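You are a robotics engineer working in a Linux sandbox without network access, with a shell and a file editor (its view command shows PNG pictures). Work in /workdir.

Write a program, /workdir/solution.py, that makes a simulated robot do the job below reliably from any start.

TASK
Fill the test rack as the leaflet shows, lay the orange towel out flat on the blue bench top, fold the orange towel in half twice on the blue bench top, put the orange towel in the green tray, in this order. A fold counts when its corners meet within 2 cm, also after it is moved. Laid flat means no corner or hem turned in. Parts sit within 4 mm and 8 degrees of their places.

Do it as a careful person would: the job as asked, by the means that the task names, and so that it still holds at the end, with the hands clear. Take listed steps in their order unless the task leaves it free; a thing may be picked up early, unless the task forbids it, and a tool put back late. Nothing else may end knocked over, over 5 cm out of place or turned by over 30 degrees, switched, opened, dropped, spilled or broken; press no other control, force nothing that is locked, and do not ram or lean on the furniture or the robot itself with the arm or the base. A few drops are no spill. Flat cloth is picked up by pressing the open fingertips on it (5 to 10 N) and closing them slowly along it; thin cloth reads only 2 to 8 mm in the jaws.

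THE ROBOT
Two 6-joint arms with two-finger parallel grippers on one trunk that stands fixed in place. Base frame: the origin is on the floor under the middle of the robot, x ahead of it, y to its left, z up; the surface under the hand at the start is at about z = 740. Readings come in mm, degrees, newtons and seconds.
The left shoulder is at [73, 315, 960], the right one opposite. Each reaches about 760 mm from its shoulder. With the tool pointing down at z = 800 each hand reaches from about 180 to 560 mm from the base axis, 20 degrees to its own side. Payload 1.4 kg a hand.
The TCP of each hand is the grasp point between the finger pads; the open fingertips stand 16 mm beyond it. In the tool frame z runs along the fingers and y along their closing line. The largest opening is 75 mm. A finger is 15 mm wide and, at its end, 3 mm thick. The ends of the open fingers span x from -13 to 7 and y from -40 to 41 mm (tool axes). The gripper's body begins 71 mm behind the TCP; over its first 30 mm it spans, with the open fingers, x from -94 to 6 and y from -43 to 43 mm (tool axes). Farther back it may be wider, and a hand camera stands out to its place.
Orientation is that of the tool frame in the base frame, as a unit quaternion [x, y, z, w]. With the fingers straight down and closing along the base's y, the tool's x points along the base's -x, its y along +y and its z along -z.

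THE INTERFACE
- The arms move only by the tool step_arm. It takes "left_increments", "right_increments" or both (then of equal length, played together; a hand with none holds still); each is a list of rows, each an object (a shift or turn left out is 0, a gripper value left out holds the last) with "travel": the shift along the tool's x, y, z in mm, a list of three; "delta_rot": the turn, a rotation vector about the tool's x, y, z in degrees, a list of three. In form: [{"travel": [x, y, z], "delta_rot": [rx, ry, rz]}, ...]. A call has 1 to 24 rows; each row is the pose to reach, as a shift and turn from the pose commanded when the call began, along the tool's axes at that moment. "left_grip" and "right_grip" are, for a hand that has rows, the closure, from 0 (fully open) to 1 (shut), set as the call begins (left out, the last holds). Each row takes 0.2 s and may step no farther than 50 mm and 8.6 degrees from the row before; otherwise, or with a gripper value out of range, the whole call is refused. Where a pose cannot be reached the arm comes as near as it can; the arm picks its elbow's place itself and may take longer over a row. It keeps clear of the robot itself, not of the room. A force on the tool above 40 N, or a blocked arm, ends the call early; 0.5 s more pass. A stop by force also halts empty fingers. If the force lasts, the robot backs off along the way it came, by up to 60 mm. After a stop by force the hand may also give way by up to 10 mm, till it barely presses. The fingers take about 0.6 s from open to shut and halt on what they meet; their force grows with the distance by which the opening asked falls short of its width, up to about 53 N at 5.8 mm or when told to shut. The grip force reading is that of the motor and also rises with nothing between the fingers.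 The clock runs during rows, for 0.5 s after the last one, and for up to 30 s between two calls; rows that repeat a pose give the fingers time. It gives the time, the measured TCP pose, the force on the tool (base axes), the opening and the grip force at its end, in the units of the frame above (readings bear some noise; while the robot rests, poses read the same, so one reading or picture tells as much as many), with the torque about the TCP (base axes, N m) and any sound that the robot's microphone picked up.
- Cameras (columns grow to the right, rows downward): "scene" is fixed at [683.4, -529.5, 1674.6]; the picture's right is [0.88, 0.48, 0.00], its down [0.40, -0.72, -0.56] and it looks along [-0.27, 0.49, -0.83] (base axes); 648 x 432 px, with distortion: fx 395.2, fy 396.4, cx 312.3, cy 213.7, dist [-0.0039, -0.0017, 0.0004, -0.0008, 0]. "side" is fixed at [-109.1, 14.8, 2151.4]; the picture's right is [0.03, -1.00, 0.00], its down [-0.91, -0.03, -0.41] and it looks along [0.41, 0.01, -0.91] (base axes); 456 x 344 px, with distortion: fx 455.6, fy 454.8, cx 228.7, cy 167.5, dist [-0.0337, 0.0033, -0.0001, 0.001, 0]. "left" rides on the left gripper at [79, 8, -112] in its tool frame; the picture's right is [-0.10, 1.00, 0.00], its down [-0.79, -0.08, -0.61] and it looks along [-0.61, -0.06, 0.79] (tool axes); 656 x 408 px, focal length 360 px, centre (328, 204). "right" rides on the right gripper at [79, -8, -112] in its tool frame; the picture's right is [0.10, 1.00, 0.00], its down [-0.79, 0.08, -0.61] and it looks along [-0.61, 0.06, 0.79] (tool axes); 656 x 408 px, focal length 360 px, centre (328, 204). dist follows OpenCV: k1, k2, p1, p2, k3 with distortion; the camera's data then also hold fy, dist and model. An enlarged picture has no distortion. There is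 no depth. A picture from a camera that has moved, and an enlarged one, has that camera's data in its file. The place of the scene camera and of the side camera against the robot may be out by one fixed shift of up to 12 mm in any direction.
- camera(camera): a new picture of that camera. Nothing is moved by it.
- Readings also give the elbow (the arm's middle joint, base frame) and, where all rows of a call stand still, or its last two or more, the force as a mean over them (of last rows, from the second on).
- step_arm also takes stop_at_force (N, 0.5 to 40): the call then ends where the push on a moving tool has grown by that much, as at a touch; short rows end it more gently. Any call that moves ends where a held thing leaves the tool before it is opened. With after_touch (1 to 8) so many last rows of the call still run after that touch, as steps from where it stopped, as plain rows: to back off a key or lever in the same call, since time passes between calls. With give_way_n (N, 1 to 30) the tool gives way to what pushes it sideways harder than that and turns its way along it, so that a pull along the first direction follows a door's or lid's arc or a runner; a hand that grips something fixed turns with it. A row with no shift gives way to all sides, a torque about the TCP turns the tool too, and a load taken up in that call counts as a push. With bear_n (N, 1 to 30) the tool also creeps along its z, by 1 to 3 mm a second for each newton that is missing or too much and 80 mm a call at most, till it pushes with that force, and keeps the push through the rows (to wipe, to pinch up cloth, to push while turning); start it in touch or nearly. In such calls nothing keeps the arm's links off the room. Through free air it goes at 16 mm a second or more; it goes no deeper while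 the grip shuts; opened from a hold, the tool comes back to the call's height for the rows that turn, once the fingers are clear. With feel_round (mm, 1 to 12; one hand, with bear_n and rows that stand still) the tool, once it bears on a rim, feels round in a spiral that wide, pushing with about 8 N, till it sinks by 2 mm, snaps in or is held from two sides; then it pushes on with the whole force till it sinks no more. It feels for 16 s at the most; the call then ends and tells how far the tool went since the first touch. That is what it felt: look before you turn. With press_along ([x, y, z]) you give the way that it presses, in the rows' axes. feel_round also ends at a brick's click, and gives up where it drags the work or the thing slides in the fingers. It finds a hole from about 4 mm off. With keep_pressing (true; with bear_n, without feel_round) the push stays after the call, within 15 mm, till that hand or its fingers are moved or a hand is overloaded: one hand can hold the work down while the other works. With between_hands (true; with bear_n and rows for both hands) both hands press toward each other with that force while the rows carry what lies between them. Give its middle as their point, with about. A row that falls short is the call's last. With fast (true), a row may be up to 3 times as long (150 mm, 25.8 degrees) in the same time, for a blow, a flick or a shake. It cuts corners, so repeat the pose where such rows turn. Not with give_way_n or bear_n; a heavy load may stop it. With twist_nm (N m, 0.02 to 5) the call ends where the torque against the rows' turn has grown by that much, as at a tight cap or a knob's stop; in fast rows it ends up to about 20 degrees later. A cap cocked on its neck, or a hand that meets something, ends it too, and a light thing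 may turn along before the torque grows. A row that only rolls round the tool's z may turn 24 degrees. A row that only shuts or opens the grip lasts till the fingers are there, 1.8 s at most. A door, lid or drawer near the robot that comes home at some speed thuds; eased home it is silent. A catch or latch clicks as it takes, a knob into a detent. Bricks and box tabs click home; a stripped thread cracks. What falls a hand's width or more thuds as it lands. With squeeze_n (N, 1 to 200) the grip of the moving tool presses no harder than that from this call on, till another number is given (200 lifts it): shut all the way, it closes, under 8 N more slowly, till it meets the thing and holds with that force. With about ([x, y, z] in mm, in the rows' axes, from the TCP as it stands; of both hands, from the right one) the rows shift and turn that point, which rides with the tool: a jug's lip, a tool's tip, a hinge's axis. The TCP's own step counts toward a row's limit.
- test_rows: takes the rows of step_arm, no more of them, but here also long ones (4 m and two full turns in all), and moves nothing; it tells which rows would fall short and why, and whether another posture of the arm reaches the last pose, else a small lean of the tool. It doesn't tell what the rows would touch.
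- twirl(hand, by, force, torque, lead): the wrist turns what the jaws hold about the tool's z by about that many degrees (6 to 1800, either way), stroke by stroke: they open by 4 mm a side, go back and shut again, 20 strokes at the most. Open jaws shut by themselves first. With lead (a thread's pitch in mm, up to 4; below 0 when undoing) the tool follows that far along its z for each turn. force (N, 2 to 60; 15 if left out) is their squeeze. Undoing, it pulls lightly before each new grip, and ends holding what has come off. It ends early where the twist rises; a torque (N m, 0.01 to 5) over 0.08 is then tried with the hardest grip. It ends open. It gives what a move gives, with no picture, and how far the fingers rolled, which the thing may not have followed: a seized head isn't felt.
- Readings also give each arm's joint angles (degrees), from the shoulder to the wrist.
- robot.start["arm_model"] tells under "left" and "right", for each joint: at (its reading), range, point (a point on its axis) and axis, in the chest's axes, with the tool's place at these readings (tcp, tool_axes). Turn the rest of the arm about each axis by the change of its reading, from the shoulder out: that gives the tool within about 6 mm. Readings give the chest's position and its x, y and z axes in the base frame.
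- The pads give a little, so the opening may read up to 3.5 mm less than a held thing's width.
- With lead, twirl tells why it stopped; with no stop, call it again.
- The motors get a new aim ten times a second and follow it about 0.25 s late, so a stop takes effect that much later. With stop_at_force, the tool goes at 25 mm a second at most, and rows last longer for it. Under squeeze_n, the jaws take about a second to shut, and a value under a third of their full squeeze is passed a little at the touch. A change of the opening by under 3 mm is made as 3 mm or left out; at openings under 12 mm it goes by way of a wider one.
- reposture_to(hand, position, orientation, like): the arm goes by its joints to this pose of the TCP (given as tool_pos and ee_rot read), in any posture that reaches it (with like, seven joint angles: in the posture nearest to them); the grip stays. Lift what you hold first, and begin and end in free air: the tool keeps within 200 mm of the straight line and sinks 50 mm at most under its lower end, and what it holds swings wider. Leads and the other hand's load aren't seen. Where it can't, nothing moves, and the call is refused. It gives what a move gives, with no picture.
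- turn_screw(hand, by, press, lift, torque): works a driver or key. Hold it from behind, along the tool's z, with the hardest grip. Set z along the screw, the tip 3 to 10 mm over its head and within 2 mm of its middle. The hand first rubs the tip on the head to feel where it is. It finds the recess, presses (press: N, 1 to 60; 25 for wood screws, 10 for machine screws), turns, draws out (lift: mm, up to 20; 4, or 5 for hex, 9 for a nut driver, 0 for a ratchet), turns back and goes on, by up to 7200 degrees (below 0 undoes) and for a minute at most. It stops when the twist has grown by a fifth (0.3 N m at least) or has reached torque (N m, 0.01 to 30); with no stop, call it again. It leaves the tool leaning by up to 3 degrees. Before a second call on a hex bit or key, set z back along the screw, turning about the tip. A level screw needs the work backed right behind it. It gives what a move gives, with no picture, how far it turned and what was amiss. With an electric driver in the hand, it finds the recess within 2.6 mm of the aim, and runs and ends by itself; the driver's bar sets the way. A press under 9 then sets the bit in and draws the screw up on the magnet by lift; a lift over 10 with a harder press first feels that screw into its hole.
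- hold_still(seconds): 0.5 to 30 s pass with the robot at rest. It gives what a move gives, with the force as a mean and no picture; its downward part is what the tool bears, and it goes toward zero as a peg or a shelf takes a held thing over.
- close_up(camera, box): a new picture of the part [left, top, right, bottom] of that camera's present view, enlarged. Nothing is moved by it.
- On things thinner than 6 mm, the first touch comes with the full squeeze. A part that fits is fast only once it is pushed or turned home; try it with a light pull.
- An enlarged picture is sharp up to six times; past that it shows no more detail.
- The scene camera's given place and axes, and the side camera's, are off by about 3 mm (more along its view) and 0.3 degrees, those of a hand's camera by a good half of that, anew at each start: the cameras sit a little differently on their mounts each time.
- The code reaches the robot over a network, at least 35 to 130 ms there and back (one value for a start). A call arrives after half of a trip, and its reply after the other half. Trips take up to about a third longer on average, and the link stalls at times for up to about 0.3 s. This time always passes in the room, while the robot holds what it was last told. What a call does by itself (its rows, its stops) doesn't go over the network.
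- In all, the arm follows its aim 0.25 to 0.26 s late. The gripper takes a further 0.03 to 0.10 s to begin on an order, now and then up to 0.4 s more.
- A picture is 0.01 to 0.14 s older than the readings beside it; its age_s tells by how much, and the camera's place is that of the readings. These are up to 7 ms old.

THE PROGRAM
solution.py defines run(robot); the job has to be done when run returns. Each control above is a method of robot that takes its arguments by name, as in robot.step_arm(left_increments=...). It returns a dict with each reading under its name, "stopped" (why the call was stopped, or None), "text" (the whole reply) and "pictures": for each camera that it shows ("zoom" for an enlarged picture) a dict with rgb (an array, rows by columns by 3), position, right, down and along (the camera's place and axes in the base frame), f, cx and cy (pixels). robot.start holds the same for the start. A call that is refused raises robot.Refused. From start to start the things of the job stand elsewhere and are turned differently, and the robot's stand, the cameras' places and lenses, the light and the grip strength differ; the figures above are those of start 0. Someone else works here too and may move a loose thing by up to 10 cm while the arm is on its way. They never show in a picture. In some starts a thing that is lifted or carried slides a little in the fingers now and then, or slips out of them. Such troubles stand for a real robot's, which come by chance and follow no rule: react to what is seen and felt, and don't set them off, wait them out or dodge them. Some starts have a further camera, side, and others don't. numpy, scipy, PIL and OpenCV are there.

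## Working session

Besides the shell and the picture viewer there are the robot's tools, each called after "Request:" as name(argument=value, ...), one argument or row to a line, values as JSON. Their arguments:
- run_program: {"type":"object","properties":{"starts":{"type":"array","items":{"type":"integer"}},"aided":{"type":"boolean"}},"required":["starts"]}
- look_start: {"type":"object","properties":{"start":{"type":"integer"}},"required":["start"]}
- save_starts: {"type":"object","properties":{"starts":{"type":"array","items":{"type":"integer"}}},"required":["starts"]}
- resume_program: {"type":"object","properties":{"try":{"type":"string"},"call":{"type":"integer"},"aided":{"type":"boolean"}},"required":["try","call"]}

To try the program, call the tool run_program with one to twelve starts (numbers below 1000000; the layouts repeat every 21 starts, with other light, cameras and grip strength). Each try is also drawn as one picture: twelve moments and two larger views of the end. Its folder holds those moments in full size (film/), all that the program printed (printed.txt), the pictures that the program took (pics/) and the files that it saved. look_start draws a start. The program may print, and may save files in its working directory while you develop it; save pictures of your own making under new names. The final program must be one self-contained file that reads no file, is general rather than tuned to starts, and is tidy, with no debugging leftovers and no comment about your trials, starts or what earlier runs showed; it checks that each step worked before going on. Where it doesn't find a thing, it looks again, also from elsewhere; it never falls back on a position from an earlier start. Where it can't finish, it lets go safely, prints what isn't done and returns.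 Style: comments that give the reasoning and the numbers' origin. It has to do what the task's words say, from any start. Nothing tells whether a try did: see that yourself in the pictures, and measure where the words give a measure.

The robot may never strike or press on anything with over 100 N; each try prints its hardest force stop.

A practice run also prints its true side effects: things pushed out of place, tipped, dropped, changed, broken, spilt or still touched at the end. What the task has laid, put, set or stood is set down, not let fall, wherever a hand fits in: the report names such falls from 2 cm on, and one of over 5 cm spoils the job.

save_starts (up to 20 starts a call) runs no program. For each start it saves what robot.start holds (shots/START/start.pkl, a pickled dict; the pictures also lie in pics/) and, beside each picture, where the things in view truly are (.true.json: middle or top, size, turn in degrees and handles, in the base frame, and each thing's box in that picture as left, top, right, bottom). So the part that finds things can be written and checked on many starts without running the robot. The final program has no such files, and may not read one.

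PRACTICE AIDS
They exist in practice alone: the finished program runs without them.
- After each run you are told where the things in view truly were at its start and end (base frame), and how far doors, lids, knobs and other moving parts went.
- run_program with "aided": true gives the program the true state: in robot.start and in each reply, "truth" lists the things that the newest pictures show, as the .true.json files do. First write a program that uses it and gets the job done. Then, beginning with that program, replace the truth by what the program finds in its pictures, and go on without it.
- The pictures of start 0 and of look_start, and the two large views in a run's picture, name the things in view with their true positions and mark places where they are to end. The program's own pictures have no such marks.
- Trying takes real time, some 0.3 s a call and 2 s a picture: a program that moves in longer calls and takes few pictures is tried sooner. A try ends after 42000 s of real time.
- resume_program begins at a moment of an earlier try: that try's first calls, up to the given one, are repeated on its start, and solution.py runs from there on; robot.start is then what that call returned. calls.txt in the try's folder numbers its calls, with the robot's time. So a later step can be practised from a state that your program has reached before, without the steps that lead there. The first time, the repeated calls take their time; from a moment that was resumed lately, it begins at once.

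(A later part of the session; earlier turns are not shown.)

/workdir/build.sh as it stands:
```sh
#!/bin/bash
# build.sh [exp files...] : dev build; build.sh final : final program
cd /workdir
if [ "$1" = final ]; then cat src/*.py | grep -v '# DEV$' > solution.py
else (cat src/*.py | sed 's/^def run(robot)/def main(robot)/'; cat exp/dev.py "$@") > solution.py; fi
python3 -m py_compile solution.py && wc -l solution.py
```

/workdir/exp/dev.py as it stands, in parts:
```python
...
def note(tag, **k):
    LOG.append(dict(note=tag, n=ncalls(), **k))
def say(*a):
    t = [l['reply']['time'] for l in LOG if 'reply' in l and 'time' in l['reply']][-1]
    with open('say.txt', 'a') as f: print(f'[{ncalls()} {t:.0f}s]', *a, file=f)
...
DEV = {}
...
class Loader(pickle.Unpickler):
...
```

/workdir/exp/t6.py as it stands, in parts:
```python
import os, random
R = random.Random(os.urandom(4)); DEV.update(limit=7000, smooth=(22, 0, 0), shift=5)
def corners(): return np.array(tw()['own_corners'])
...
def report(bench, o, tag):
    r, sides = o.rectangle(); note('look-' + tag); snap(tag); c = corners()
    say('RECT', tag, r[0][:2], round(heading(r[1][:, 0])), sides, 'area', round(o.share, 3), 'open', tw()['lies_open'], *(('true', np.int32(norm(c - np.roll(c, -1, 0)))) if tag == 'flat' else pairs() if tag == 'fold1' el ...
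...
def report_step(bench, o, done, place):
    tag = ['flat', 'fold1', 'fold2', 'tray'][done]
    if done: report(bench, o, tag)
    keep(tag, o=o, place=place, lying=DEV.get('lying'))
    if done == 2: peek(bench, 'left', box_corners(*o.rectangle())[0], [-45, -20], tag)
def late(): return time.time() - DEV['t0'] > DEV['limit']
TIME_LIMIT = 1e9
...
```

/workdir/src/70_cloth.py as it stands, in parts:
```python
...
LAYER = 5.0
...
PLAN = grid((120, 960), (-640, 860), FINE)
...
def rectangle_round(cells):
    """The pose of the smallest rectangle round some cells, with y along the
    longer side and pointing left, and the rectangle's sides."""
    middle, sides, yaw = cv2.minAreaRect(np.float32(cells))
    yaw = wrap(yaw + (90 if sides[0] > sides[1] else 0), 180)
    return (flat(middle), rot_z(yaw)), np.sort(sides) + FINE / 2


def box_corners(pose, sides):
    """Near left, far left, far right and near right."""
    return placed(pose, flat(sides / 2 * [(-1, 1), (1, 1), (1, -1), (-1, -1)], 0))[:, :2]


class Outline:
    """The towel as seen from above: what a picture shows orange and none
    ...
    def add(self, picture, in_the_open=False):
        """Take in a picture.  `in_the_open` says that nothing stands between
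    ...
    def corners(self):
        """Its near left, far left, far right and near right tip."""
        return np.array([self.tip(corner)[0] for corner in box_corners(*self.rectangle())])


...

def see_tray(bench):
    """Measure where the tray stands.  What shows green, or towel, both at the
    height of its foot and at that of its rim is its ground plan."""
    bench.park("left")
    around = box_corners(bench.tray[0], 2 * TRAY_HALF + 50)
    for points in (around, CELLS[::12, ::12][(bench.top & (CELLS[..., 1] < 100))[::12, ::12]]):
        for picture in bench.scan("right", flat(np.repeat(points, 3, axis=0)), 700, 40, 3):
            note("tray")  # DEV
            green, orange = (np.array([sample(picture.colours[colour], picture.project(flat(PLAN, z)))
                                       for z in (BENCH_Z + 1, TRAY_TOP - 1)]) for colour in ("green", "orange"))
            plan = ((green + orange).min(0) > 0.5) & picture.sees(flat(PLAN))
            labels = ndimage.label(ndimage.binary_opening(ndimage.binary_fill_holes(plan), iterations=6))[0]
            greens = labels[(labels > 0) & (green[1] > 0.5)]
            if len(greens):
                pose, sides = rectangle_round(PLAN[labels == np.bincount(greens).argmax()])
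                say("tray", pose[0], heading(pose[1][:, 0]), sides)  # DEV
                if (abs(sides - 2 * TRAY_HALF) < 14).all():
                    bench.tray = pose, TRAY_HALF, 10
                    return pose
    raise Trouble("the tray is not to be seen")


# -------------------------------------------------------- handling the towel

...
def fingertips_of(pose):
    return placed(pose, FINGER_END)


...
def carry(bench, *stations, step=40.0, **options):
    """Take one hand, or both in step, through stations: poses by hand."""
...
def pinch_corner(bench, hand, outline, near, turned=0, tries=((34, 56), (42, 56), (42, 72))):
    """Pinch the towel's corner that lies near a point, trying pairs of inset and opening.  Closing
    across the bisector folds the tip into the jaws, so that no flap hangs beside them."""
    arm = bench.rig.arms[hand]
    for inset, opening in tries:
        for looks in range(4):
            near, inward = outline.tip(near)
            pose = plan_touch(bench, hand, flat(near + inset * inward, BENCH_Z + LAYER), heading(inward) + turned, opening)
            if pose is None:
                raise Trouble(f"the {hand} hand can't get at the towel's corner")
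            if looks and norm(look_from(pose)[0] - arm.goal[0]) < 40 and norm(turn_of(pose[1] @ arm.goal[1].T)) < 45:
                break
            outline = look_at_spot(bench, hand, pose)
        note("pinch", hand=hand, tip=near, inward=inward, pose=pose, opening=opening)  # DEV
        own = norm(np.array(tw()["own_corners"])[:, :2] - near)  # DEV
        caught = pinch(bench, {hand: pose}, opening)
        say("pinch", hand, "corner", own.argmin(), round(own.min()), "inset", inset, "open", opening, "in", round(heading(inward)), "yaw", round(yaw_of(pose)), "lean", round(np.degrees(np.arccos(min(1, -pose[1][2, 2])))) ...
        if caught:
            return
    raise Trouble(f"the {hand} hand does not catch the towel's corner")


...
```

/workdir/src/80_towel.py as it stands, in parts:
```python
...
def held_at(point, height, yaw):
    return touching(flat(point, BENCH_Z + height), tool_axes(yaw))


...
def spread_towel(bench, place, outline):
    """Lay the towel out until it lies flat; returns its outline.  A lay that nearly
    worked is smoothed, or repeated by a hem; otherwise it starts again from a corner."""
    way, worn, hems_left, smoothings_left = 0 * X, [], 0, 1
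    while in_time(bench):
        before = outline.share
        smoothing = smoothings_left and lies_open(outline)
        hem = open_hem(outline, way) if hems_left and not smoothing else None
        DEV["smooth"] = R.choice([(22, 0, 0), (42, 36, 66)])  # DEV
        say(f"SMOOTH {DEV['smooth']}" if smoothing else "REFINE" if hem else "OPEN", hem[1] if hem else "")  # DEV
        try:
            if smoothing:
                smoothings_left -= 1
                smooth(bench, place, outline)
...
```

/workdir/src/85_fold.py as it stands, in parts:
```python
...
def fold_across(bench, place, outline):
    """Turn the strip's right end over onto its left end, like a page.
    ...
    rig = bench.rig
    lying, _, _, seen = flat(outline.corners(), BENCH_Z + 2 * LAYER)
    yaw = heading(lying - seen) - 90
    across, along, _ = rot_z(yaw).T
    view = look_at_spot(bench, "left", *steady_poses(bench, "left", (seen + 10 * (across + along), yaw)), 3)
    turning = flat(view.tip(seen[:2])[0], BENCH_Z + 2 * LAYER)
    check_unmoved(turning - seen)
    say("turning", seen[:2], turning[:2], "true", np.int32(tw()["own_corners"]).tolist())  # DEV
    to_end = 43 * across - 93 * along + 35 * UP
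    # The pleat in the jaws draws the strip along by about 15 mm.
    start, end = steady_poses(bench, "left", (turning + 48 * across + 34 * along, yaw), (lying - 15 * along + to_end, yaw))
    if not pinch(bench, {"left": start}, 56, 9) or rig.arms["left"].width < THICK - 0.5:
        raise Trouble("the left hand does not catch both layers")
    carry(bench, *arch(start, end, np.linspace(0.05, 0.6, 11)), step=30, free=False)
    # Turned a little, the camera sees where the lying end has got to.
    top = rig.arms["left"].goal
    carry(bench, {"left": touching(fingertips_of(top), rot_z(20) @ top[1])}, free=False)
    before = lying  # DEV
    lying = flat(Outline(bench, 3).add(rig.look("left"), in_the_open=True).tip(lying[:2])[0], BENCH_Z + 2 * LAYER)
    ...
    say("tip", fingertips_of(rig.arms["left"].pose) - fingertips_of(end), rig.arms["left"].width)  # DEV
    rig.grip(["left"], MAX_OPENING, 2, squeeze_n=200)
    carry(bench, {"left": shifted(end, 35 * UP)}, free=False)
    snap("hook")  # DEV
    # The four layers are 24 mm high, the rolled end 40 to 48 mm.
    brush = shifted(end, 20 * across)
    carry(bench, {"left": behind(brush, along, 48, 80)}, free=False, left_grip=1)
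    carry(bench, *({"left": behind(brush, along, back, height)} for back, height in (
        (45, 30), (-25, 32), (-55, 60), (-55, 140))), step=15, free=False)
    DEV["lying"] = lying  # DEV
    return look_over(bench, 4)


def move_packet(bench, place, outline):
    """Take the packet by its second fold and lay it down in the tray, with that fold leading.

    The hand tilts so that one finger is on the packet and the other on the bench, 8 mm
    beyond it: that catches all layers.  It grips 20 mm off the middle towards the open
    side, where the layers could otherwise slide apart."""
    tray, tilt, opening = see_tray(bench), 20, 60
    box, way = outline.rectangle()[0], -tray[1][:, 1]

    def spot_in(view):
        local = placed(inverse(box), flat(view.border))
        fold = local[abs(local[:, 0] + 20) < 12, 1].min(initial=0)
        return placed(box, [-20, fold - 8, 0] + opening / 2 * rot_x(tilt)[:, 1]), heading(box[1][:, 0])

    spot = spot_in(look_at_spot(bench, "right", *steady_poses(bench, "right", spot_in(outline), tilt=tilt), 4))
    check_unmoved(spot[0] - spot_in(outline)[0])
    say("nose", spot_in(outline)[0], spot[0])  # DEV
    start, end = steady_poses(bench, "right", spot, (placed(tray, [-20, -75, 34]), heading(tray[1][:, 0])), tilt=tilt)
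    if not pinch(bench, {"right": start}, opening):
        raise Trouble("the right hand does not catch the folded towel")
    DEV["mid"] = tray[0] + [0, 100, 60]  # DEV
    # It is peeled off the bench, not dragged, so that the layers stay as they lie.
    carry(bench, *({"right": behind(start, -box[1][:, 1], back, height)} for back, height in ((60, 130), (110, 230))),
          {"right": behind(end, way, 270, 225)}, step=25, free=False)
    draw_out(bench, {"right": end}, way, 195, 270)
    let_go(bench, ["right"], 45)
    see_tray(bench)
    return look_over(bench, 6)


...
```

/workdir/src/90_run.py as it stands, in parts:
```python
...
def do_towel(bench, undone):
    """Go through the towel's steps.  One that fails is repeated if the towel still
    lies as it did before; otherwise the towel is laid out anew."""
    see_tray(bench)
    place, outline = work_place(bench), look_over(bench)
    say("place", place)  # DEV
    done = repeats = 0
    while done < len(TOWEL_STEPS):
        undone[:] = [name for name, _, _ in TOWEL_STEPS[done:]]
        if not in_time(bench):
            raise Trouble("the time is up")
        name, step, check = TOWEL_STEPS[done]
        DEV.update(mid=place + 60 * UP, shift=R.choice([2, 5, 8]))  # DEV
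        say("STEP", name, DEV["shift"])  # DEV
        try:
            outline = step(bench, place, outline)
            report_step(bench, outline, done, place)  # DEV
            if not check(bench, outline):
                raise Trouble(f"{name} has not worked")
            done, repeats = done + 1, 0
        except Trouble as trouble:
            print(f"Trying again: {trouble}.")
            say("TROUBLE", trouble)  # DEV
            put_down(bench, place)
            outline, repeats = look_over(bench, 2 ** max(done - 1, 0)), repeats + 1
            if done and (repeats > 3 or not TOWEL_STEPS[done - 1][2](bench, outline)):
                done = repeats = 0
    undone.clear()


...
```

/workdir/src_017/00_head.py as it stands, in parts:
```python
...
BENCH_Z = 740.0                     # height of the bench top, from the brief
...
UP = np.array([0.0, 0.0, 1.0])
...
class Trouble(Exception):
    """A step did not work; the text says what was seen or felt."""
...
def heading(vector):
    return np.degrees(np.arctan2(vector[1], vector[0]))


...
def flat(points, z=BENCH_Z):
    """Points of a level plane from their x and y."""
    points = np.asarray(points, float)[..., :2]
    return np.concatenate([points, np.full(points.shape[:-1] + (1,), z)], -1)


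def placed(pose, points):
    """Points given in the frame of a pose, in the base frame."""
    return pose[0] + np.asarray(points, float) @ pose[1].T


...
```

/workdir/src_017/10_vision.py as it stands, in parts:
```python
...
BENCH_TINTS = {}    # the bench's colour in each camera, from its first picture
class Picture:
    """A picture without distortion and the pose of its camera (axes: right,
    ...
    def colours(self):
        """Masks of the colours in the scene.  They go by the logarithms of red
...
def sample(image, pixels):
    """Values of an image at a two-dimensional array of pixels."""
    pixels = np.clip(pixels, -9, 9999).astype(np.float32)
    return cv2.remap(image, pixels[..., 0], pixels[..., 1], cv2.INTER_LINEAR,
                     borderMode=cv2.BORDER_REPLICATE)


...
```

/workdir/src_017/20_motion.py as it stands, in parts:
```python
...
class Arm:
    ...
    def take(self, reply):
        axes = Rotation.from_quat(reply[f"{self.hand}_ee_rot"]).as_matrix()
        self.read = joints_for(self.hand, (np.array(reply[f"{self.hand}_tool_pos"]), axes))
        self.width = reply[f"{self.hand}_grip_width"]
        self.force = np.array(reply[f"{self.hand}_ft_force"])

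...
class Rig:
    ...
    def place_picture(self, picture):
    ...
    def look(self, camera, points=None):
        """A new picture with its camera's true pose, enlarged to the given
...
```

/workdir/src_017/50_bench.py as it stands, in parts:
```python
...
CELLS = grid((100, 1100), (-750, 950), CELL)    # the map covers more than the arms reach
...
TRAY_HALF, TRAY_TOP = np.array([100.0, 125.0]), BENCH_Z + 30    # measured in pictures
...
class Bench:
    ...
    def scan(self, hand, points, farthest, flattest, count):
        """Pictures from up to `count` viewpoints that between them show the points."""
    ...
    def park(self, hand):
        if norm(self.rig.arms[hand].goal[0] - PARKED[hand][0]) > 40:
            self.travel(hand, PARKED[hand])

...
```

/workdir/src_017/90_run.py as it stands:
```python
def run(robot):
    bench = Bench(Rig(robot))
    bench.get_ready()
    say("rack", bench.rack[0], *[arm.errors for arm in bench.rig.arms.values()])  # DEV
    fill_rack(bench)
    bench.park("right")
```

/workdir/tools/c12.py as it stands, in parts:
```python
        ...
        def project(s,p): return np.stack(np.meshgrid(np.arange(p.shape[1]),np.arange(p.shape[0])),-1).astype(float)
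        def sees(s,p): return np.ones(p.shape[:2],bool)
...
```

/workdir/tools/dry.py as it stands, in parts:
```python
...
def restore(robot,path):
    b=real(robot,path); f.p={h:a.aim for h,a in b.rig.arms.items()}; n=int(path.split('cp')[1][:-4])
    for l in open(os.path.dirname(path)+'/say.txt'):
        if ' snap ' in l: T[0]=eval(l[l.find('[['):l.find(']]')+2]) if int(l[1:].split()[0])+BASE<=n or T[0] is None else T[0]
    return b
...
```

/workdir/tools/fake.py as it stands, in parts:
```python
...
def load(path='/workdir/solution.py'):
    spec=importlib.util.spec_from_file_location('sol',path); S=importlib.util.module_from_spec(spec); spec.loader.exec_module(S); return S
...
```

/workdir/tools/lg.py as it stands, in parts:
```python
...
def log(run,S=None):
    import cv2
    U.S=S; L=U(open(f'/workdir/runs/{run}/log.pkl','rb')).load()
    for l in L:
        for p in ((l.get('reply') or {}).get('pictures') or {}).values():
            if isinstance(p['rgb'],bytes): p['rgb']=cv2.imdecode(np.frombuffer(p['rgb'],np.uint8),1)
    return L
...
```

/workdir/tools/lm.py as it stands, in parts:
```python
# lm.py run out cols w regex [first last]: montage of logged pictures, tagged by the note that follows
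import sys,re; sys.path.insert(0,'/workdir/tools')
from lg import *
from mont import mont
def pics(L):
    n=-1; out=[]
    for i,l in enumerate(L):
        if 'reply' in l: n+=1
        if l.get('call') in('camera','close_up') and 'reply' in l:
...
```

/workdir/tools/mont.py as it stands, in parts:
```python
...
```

View /workdir/v/p.png

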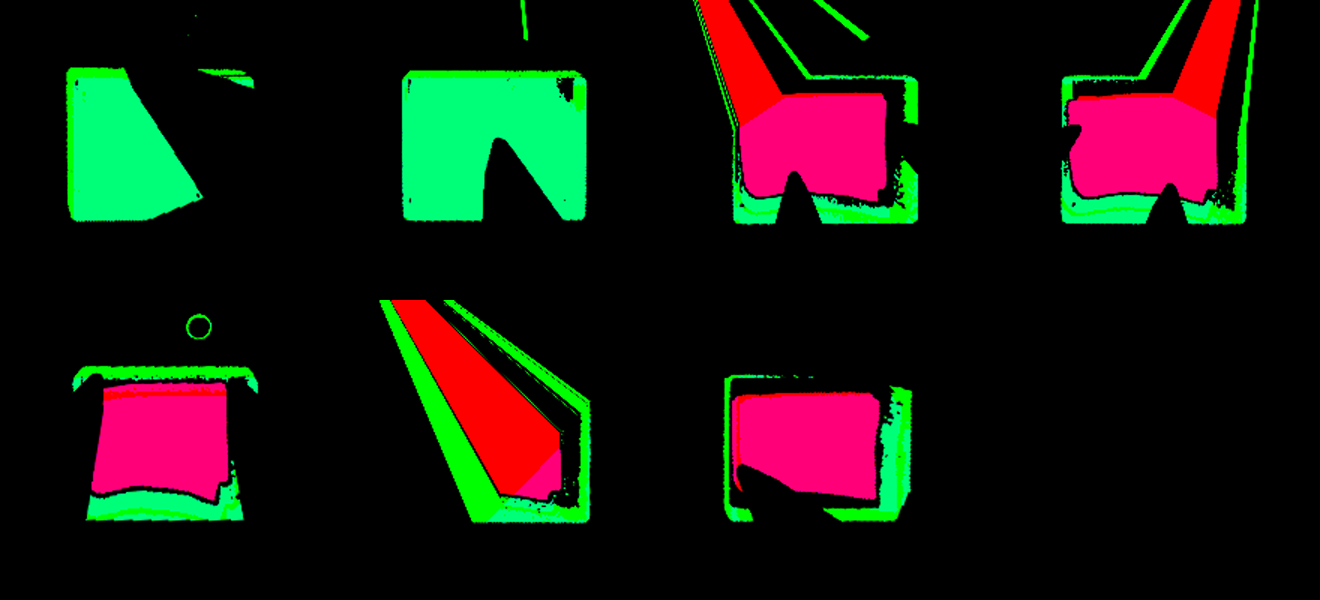

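```bash
cd /workdir && python3 - <<'EOF'
p='src/70_cloth.py'; s=open(p).read()
a=s.index('def see_tray(bench):'); b=s.index('# -------------------------------------------------------- handling the towel')
s=s[:a]+'''def find_tray(picture):
    """The tray's pose, or None if the picture does not show enough of it.  Its ground plan is
    green at the height of its rim and covers the bench; the towel may part it into pieces."""
    green, orange, bare = (sample(picture.colours[colour], picture.project(flat(PLAN, z))) > 0.5 for colour, z in (
        ("green", TRAY_TOP - 1), ("orange", TRAY_TOP - 1), ("bench", BENCH_Z + 1)))
    covered = ~ndimage.binary_dilation(bare) & picture.sees(flat(PLAN)) & picture.sees(flat(PLAN, TRAY_TOP))
    pieces = ndimage.label(ndimage.binary_dilation((green | orange) & covered, iterations=7))[0] * (green & covered)
    if pieces.any():
        pose, sides = rectangle_round(PLAN[pieces == np.bincount(pieces[pieces > 0]).argmax()])
        say("tray", pose[0], heading(pose[1][:, 0]), sides)  # DEV
        if (abs(sides + 8 - 2 * TRAY_HALF) < 12).all():     # blur takes 4 mm off each side
            return pose
    return None


def see_tray(bench):
    """Measure where the tray stands; it is looked for where it was, then all over the right half."""
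    bench.park("left")
    around = box_corners(bench.tray[0], 2 * TRAY_HALF + 50)
    for points in (around, CELLS[::12, ::12][(bench.top & (CELLS[..., 1] < 100))[::12, ::12]]):
        for picture in bench.scan("right", flat(np.repeat(points, 3, axis=0)), 700, 40, 3):
            note("tray")  # DEV
            pose = find_tray(picture)
            if pose is not None:
                bench.tray = pose, TRAY_HALF, 10
                return pose
    raise Trouble("the tray is not to be seen")


'''+s[b:]
open(p,'w').write(s)
EOF
./build.sh exp/t6.py; cat > tools/i1.py <<'EOF'
from lm import *
import cv2,pickle,glob
# tray finder on logged pictures: i1.py run...
S=load(); S.say=lambda *a:print('    ',*a,end='')
for run in sys.argv[1:]:
    L=log(run,S); cp=(glob.glob(f'/workdir/runs/{run}/cp*.pkl') or [None])[0]
    if not cp: continue
    c=S.Loader(open(cp,'rb')).load(); b=c['bench']; S.BENCH_TINTS.update(c['tints']); rig=b.rig
    P=pics(L); k=0
    for l in L:
        if 'reply' in l and 'left_grip_width' in l['reply']: last=l['reply']
        if l.get('call') in('camera','close_up') and 'reply' in l: P[k]['last']=last; k+=1
    print(run,[t.get('centre') for p in P for t in p['truth'] or [] if t['name']=='towel tray'][:1])
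    for p in P:
        if p['tag']!='tray': continue
        [a.take(p['last']) for a in rig.arms.values()]; picture=rig.place_picture(S.Picture(p['cam'],p['data']))
        print(' ',p['n'],S.find_tray(picture) is not None)
EOF
cd tools && python3 i1.py 032_start115 $(ls ../runs | grep ^017) 2>&1 | cut -c1-120
```

```text
2554 solution.py
032_start115 [[480.0, -300.0, 755.0]]
     tray [ 475.  -343.8  740. ] -88.53119921684267 [177.3 197.5]  35 False
     tray [ 475. -302.  740.] 0.0 [199. 245.]  37 True
     tray [ 479. -301.  740.] 0.0 [199. 247.]  51 True
     tray [ 480. -303.  740.] 0.0 [197. 247.]  53 True
     tray [ 474. -301.  740.] 0.0 [197. 247.]  55 True
     tray [ 539.  -210.5  740. ] 45.451141357421875 [ 93.7 196.2]  57 False
     tray [ 477. -310.  740.] 0.0 [195. 249.]  59 True
017_start105 [[530.0, -350.0, 755.0]]
     tray [ 527. -352.  740.] 0.0 [203. 249.]  75 True
017_start106 [[630.0, -350.0, 755.0]]
     tray [ 627. -349.  740.] 0.0 [203. 247.]  73 True
     tray [ 621. -350.  740.] 0.0 [219. 245.]  334 False
     tray [ 721. -352.  740.] -7.125015258789062 [ 48.1 248.3]  336 False
     tray [ 579.2 -314.5  740. ] -2.8624038696289062 [110.2 179.7]  338 False
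     tray [ 627. -349.  740.] 0.0 [203. 247.]  340 True
017_start107 [[480.0, -200.0, 755.0]]
     tray [ 475. -202.  740.] 0.0 [199. 249.]  75 True
017_start108 [[480.0, -300.0, 755.0]]
     tray [ 466.1 -377.1  740. ] -67.6937942504883 [165.7 188.3]  75 False
     tray [ 475. -301.  740.] 0.0 [199. 247.]  77 True
017_start109 [[580.0, -300.0, 755.0]]
     tray [ 576. -300.  740.] 0.0 [201. 249.]  76 True
017_start110 [[530.0, -350.0, 755.0]]
     tray [ 527. -349.  740.] 0.0 [199. 247.]  74 True
017_start112 [[580.0, -300.0, 755.0]]
     tray [ 579. -298.  740.] 0.0 [199. 249.]  76 True
017_start115 [[480.0, -300.0, 755.0]]
     tray [ 475. -303.  740.] 0.0 [199. 247.]  82 True
     tray [ 475.2 -343.4  740. ] -88.8308607339859 [177.3 197. ]  200 False
     tray [ 475. -302.  740.] 0.0 [199. 245.]  202 True
017_start118 [[430.0, -150.0, 755.0]]
     tray [ 428.7 -158.8  740. ] 1.2188751697540283 [199.3 250.5]  83 True
     tray [ 428. -153.  740.] 0.0 [197. 247.]  85 True
017_start119 [[530.0, -250.0, 755.0]]
     tray [ 526. -250.  740.] 0.0 [201. 249.]  73 True
017_start121 [[480.0, -300.0, 755.0]]
     tray [ 463.9 -377.   740. ] -67.6937942504883 [164.7 180. ]  78 False
     tray [ 475. -299.  740.] 0.0 [199. 247.]  80 True
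017_start124 [[580.0, -300.0, 755.0]]
     tray [ 578. -301.  740.] 0.0 [201. 247.]  84 True
```

```bash
cd /workdir && python3 - <<'EOF'
p='src/70_cloth.py'; s=open(p).read()
s=s.replace("        if (abs(sides + 8 - 2 * TRAY_HALF) < 12).all():     # blur takes 4 mm off each side\n","        if (abs(sides - 2 * TRAY_HALF) < 9).all():\n")
open(p,'w').write(s)
p='src/85_fold.py'; s=open(p).read()
s=s.replace("placed(tray, [-20, -75, 34])","placed(tray, [-22, -66, 34])")
s=s.replace("to_end = 43 * across - 93 * along + 35 * UP","shear = 56 * np.sin(np.radians(DEV[\"skew\"]))\n    to_end = 49 * across - (88 + shear / 2) * along + 35 * UP")
s=s.replace("(turning + 48 * across + 34 * along, yaw)","(turning + 48 * across + (34 + shear / 2) * along, yaw)")
s=s.replace("""BENCH_Z + LAYER), heading(inward)


def fold_lengthwise""","""BENCH_Z + LAYER), heading(inward) + DEV["skew"]


def fold_lengthwise""")
open(p,'w').write(s)
p='src/90_run.py'; s=open(p).read()
s=s.replace("""        DEV.update(mid=place + 60 * UP, shift=R.choice([2, 5, 8]))  # DEV
        say("STEP", name, DEV["shift"])  # DEV""","""        DEV.update(mid=place + 60 * UP, **(dict(shift=R.choice([3, 6]), skew=R.choice([0, 9, 9, 16, 16])) if done == 1 else {}))  # DEV
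        say("STEP", name, DEV["shift"], DEV["skew"])  # DEV""")
open(p,'w').write(s)
p='exp/t6.py'; s=open(p).read()
s=s.replace("shift=5)","shift=5, skew=0)")
open(p,'w').write(s)
EOF
cat > exp/x7.py <<'EOF'
def main(robot):
    bench = restore(robot, '/workdir/runs/017_start115/cp175.pkl'); DEV['base'] = 175; place = DEV['cp']['place']; DEV['mid'] = place + 60 * UP
    o = Outline(bench, 2).add(bench.rig.look('side')); rig = bench.rig
    global look_over; look_over = lambda *a: None
    fold_across(bench, place, o); lying = DEV['lying']; DEV['cam'] = 1
    def m(tag):
        rig.look('side', lying + np.array([(x, y, z) for x in (-60, 220) for y in (-260, 60) for z in (0, 40)])); note('snap-' + tag)
        c = corners(); say(tag, np.int32(c - [*lying[:2], 740]).tolist(), 'tip', fingertips_of(rig.arms['left'].pose) - [*lying[:2], 740], rig.arms['left'].force, 'wall', int(time.time() - DEV['t0']))
    m('folded')
    for h in (25, 21, 16):
        P = lambda y, z: {'left': held_at(lying + [45, y, 0], z, 0)}
        carry(bench, P(-130, 60), P(-125, h), step=30, free=False); m(f'down{h}')
        carry(bench, P(-25, h), step=10, free=False); m(f'stroked{h}')
        carry(bench, P(-25, 60), free=False); m(f'up{h}')
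EOF
./build.sh exp/t6.py exp/x7.py
```

```text
2569 solution.py
```

Request:
resume_program(
  try="017_start115",
  call=175,
  aided=true,
)

```text
start 115: the program ran to its end; ended at 419 s after 35 calls; force stops 0; side effects: kit acidity on the floor; kit vial on the floor; kit ammonia on the floor; kit nitrite on the floor; kit vial on the floor; kit cup on the floor; picture: runs/033_start115/film.png
truly, at the start (base frame, mm): acidity test bottle middle [225.0, 126.0, 776.0], turned -117.0 degrees; sample vial middle [259.0, 460.0, 770.0], turned 159.0 degrees; ammonia test bottle middle [340.0, 409.0, 776.0], turned -32.0 degrees; sample vial middle [253.0, 317.0, 770.0], turned 8.0 degrees; nitrite test bottle middle [441.0, 515.0, 776.0], turned 59.0 degrees; sample vial middle [461.0, 207.0, 770.0], turned 161.0 degrees; sample cup middle [351.0, 296.0, 765.0], turned 107.0 degrees; orange towel middle [511.0, 342.0, 761.0], its own corners [[515.0, 373.0, 743.0], [585.0, 258.0, 743.0], [536.0, 230.0, 759.0], [428.0, 428.0, 743.0]], 29% lying open; blue bench top top [565.0, 40.0, 740.0], turned -90.0 degrees; green tray top [480.0, -300.0, 744.0], turned -90.0 degrees; test rack middle [295.0, -280.0, 754.0], turned -90.0 degrees; towel tray middle [480.0, -300.0, 755.0], turned -90.0 degrees
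truly, at the end (base frame, mm): sample vial middle [256.0, 318.0, 750.0], turned 23.0 degrees; orange towel middle [365.0, 277.0, 752.0], its own corners [[320.0, 377.0, 743.0], [310.0, 364.0, 761.0], [309.0, 382.0, 753.0], [311.0, 376.0, 748.0]], 26% lying open; blue bench top top [565.0, 40.0, 740.0], turned -90.0 degrees; green tray top [480.0, -300.0, 744.0], turned -90.0 degrees; test rack middle [295.0, -280.0, 754.0], turned -90.0 degrees; test kit leaflet middle [754.0, 61.0, 873.0], turned -98.0 degrees; towel tray middle [480.0, -300.0, 755.0], turned -90.0 degrees
```

```bash
cd /workdir && cat runs/033*/say.txt | cut -c1-200; cd tools; python3 lm.py 033_start115 /workdir/v/p.png 4 400 snap 0 100
```

```text
[4 368s] turning [ 295.5 -100.5] [ 293.5 -102.5] true [[320, 292, 743], [309, -104, 743], [296, -103, 747], [312, 292, 748]]
[5 371s]   press [('left', 14.4, 19, array([-0.2, -0.4,  6.4]))]
[6 374s]   closed [('left', 8.5, 42.8)]
[10 382s] lying [309.5 288.5] [302.8 277.6] true [[312, 279, 743], [322, 76, 863], [334, 62, 892], [303, 278, 748]]
[11 386s] tip [-0.5 -0.8 -0.4] 7.9
[14 389s] snap hook [[312, 279, 743], [308, 167, 767], [289, 184, 777], [303, 278, 748]] 0.26 w [75.1, 56.3] wall 440
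[17 396s] folded [[9, 1, 3], [3, -13, 21], [-1, 5, 14], [0, 0, 8]] tip [ 67.1 -34.5 136.8] [ 0.2  0.  -4.5] wall 494
[19 398s] down25 [[9, 1, 3], [3, -13, 21], [-1, 5, 14], [0, 0, 8]] tip [  45.5 -126.1   25.4] [-1.  -0.7  3.4] wall 507
[21 402s] stroked25 [[9, 1, 3], [2, -13, 21], [-1, 5, 14], [0, 0, 8]] tip [ 45.2 -25.3  22.8] [ 4.5 -2.3  0. ] wall 541
[23 403s] up25 [[9, 1, 3], [2, -13, 21], [-1, 5, 14], [0, 0, 8]] tip [ 44.7 -24.4  58.2] [-0.4 -1.2 -4.8] wall 551
[25 406s] down21 [[9, 1, 3], [2, -13, 21], [-1, 5, 14], [0, 0, 8]] tip [  46.2 -126.2   21. ] [-0.2 -0.7  2.4] wall 559
[27 410s] stroked21 [[9, 4, 3], [0, -8, 21], [-1, 8, 14], [1, 3, 8]] tip [ 44.3 -25.1  18.3] [ 4.4 -1.2  0.3] wall 601
[29 411s] up21 [[9, 4, 3], [0, -9, 21], [0, 8, 14], [1, 3, 8]] tip [ 44.6 -24.6  58.6] [-0.5 -0.3 -3.8] wall 621
[31 414s] down16 [[9, 4, 3], [0, -9, 21], [0, 8, 14], [1, 3, 8]] tip [  44.4 -124.9   15.5] [-0.2 -0.1  3.8] wall 650
[33 418s] stroked16 [[17, 98, 3], [7, 86, 21], [6, 103, 13], [8, 98, 8]] tip [ 44.8 -26.7  14.7] [ 3.9 -2.3 -2.4] wall 730
[35 419s] up16 [[17, 99, 3], [7, 86, 21], [6, 104, 13], [8, 98, 8]] tip [ 45.3 -25.8  57.9] [ 0.4 -0.3 -3.6] wall 753
```

View /workdir/v/p.png

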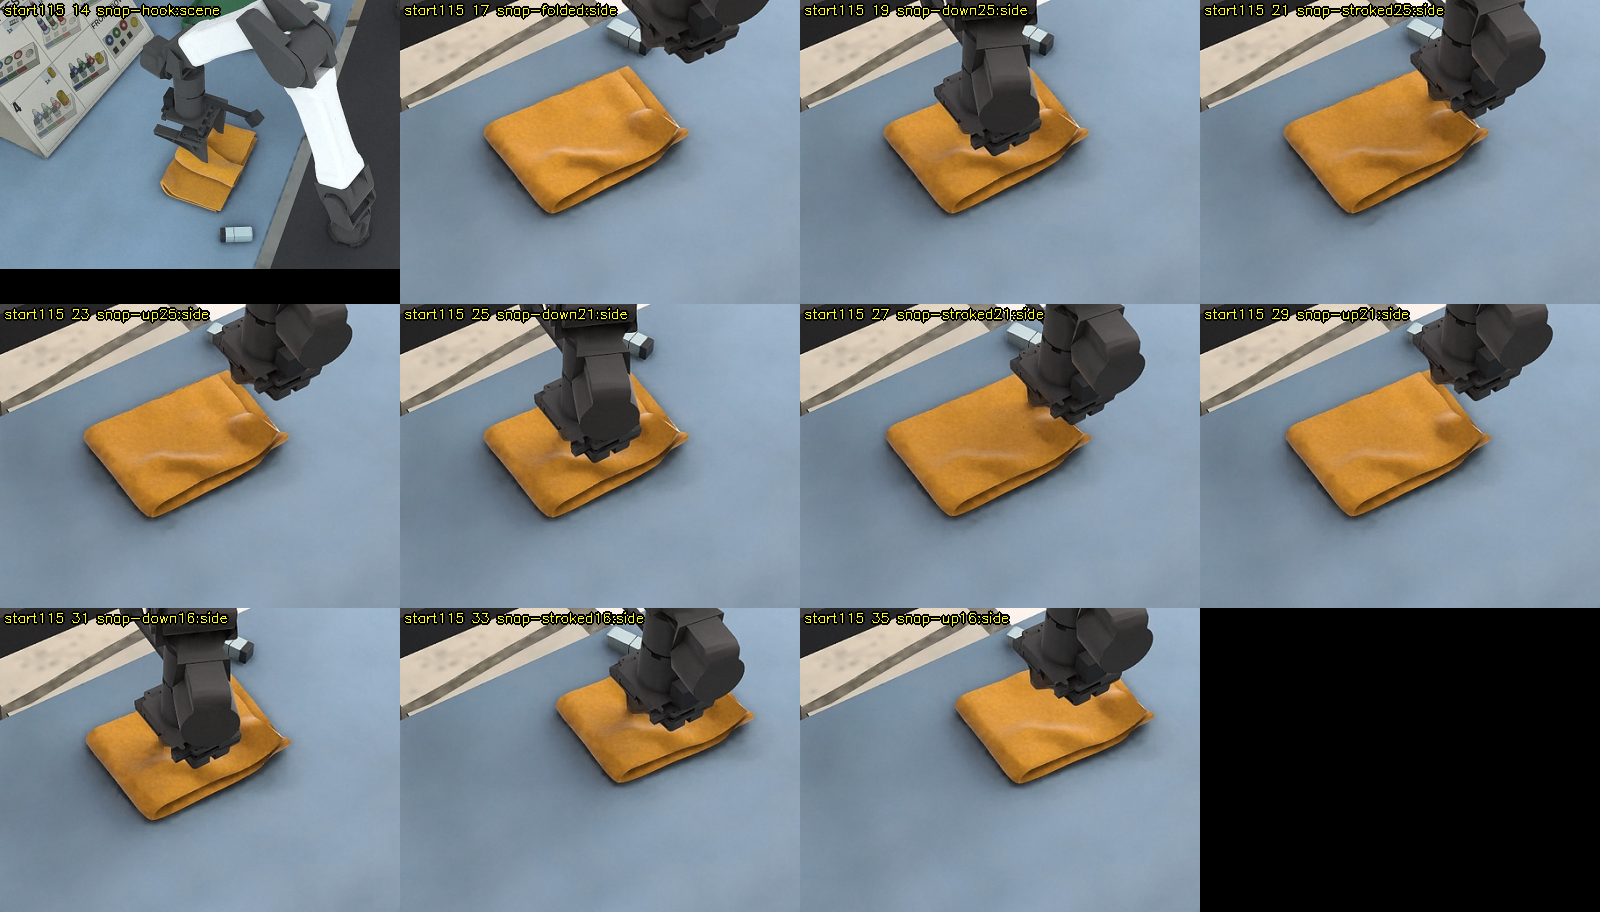

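```bash
cd /workdir && python3 - <<'EOF'
p='src/85_fold.py'; s=open(p).read()
s=s.replace("(88 + shear / 2)","(85 + shear / 2)")
s=s.replace("(45, 30), (-25, 32), (-55, 60), (-55, 140)","(45, 27), (-25, 29), (-55, 60), (-55, 140)")
open(p,'w').write(s)
p='exp/t6.py'; s=open(p).read()
s=s.replace("def late(): return time.time() - DEV['t0'] > DEV['limit']","def late(): return time.time() - DEV['t0'] > DEV['limit'] + 2200 * (DEV.get('done', 0) > 0)")
s=s.replace("    if done: report(bench, o, tag)\n","    DEV['done'] = (done + 1) % 4\n    if done: report(bench, o, tag)\n")
s=s.replace("limit=7000","limit=6600")
open(p,'w').write(s)
p='src/80_towel.py'; s=open(p).read()
s=s.replace("    way, worn, hems_left, smoothings_left = 0 * X, [], 0, 1\n","    way, worn, hems_left, smoothings_left = 0 * X, [], 0, 1\n    DEV[\"done\"] = 0  # DEV\n")
open(p,'w').write(s)
EOF
./build.sh exp/t6.py && cd tools && python3 c12.py 1 13 | cut -c1-150; cd ..
```

```text
2557 solution.py
== 1 [510.  25. 740.] [ 629.3 -350.1  740. ] leaflet [764.6  21.  740. ]
   drag [('l', [37, 31]), ('r', [37, -32])]
    [([651, 221, 670], 24, -11), ([652, -172, 671], 32, 16)] 283 [-62, -61] 156
   drag [('l', [-30, 31]), ('r', [-30, -32])]
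    [([372, 220, 713], 0, -18), ([373, -173, 710], 0, 25)] 237 [-17, -19] 174
   FOLD1 pinch [([506, 199, 759], 0, -81), ([506, -151, 759], 0, 99)] 116 [30, 30] 214
   laid [([530, 273, 759], 0, -90), ([530, -83, 760], 0, 90)] 118 [30, 30] 222
   FOLD2 pinch [([447, -66, 765], 12, 0)] 305 [34, 145] 260
   fold2 end [([448, 203, 785], 12, 0)] 511 [54, 145] 269
   MOVE pinch [([457, 118, 765], 29, 0)] 293 [145, 32] 307
   laid [([607, -416, 774], 29, 0)] 527 [145, 38] 319
  DONE 329
== 13 [395. 225. 740.] [ 428.5 -149.7  740. ] leaflet [616.3  72.8 740. ]
   drag [('l', [38, 32]), ('r', [38, -32])]
    [([536, 421, 697], 8, 12), ([537, 27, 669], 24, 39)] 278 [-33, -62] 147
   drag [('l', [-31, 32]), ('r', [-31, -32])]
    [([257, 420, 724], 10, 21), ([258, 26, 701], 0, 67)] 216 [-8, -29] 165
   FOLD1 pinch [([387, 399, 760], 0, -74), ([388, 48, 760], 0, 106)] 122 [30, 30] 206
   laid [([415, 403, 760], 0, -90), ([415, 47, 760], 0, 90)] 118 [30, 30] 214
   FOLD2 pinch [([333, 67, 765], 0, 0)] 356 [35, 147] 249
   fold2 end [([334, 329, 785], 0, 0)] 523 [55, 147] 259
   MOVE pinch [([343, 244, 765], 22, 0)] 149 [139, 33] 293
   laid [([406, -215, 774], 22, 0)] 520 [147, 39] 304
  DONE 313
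```

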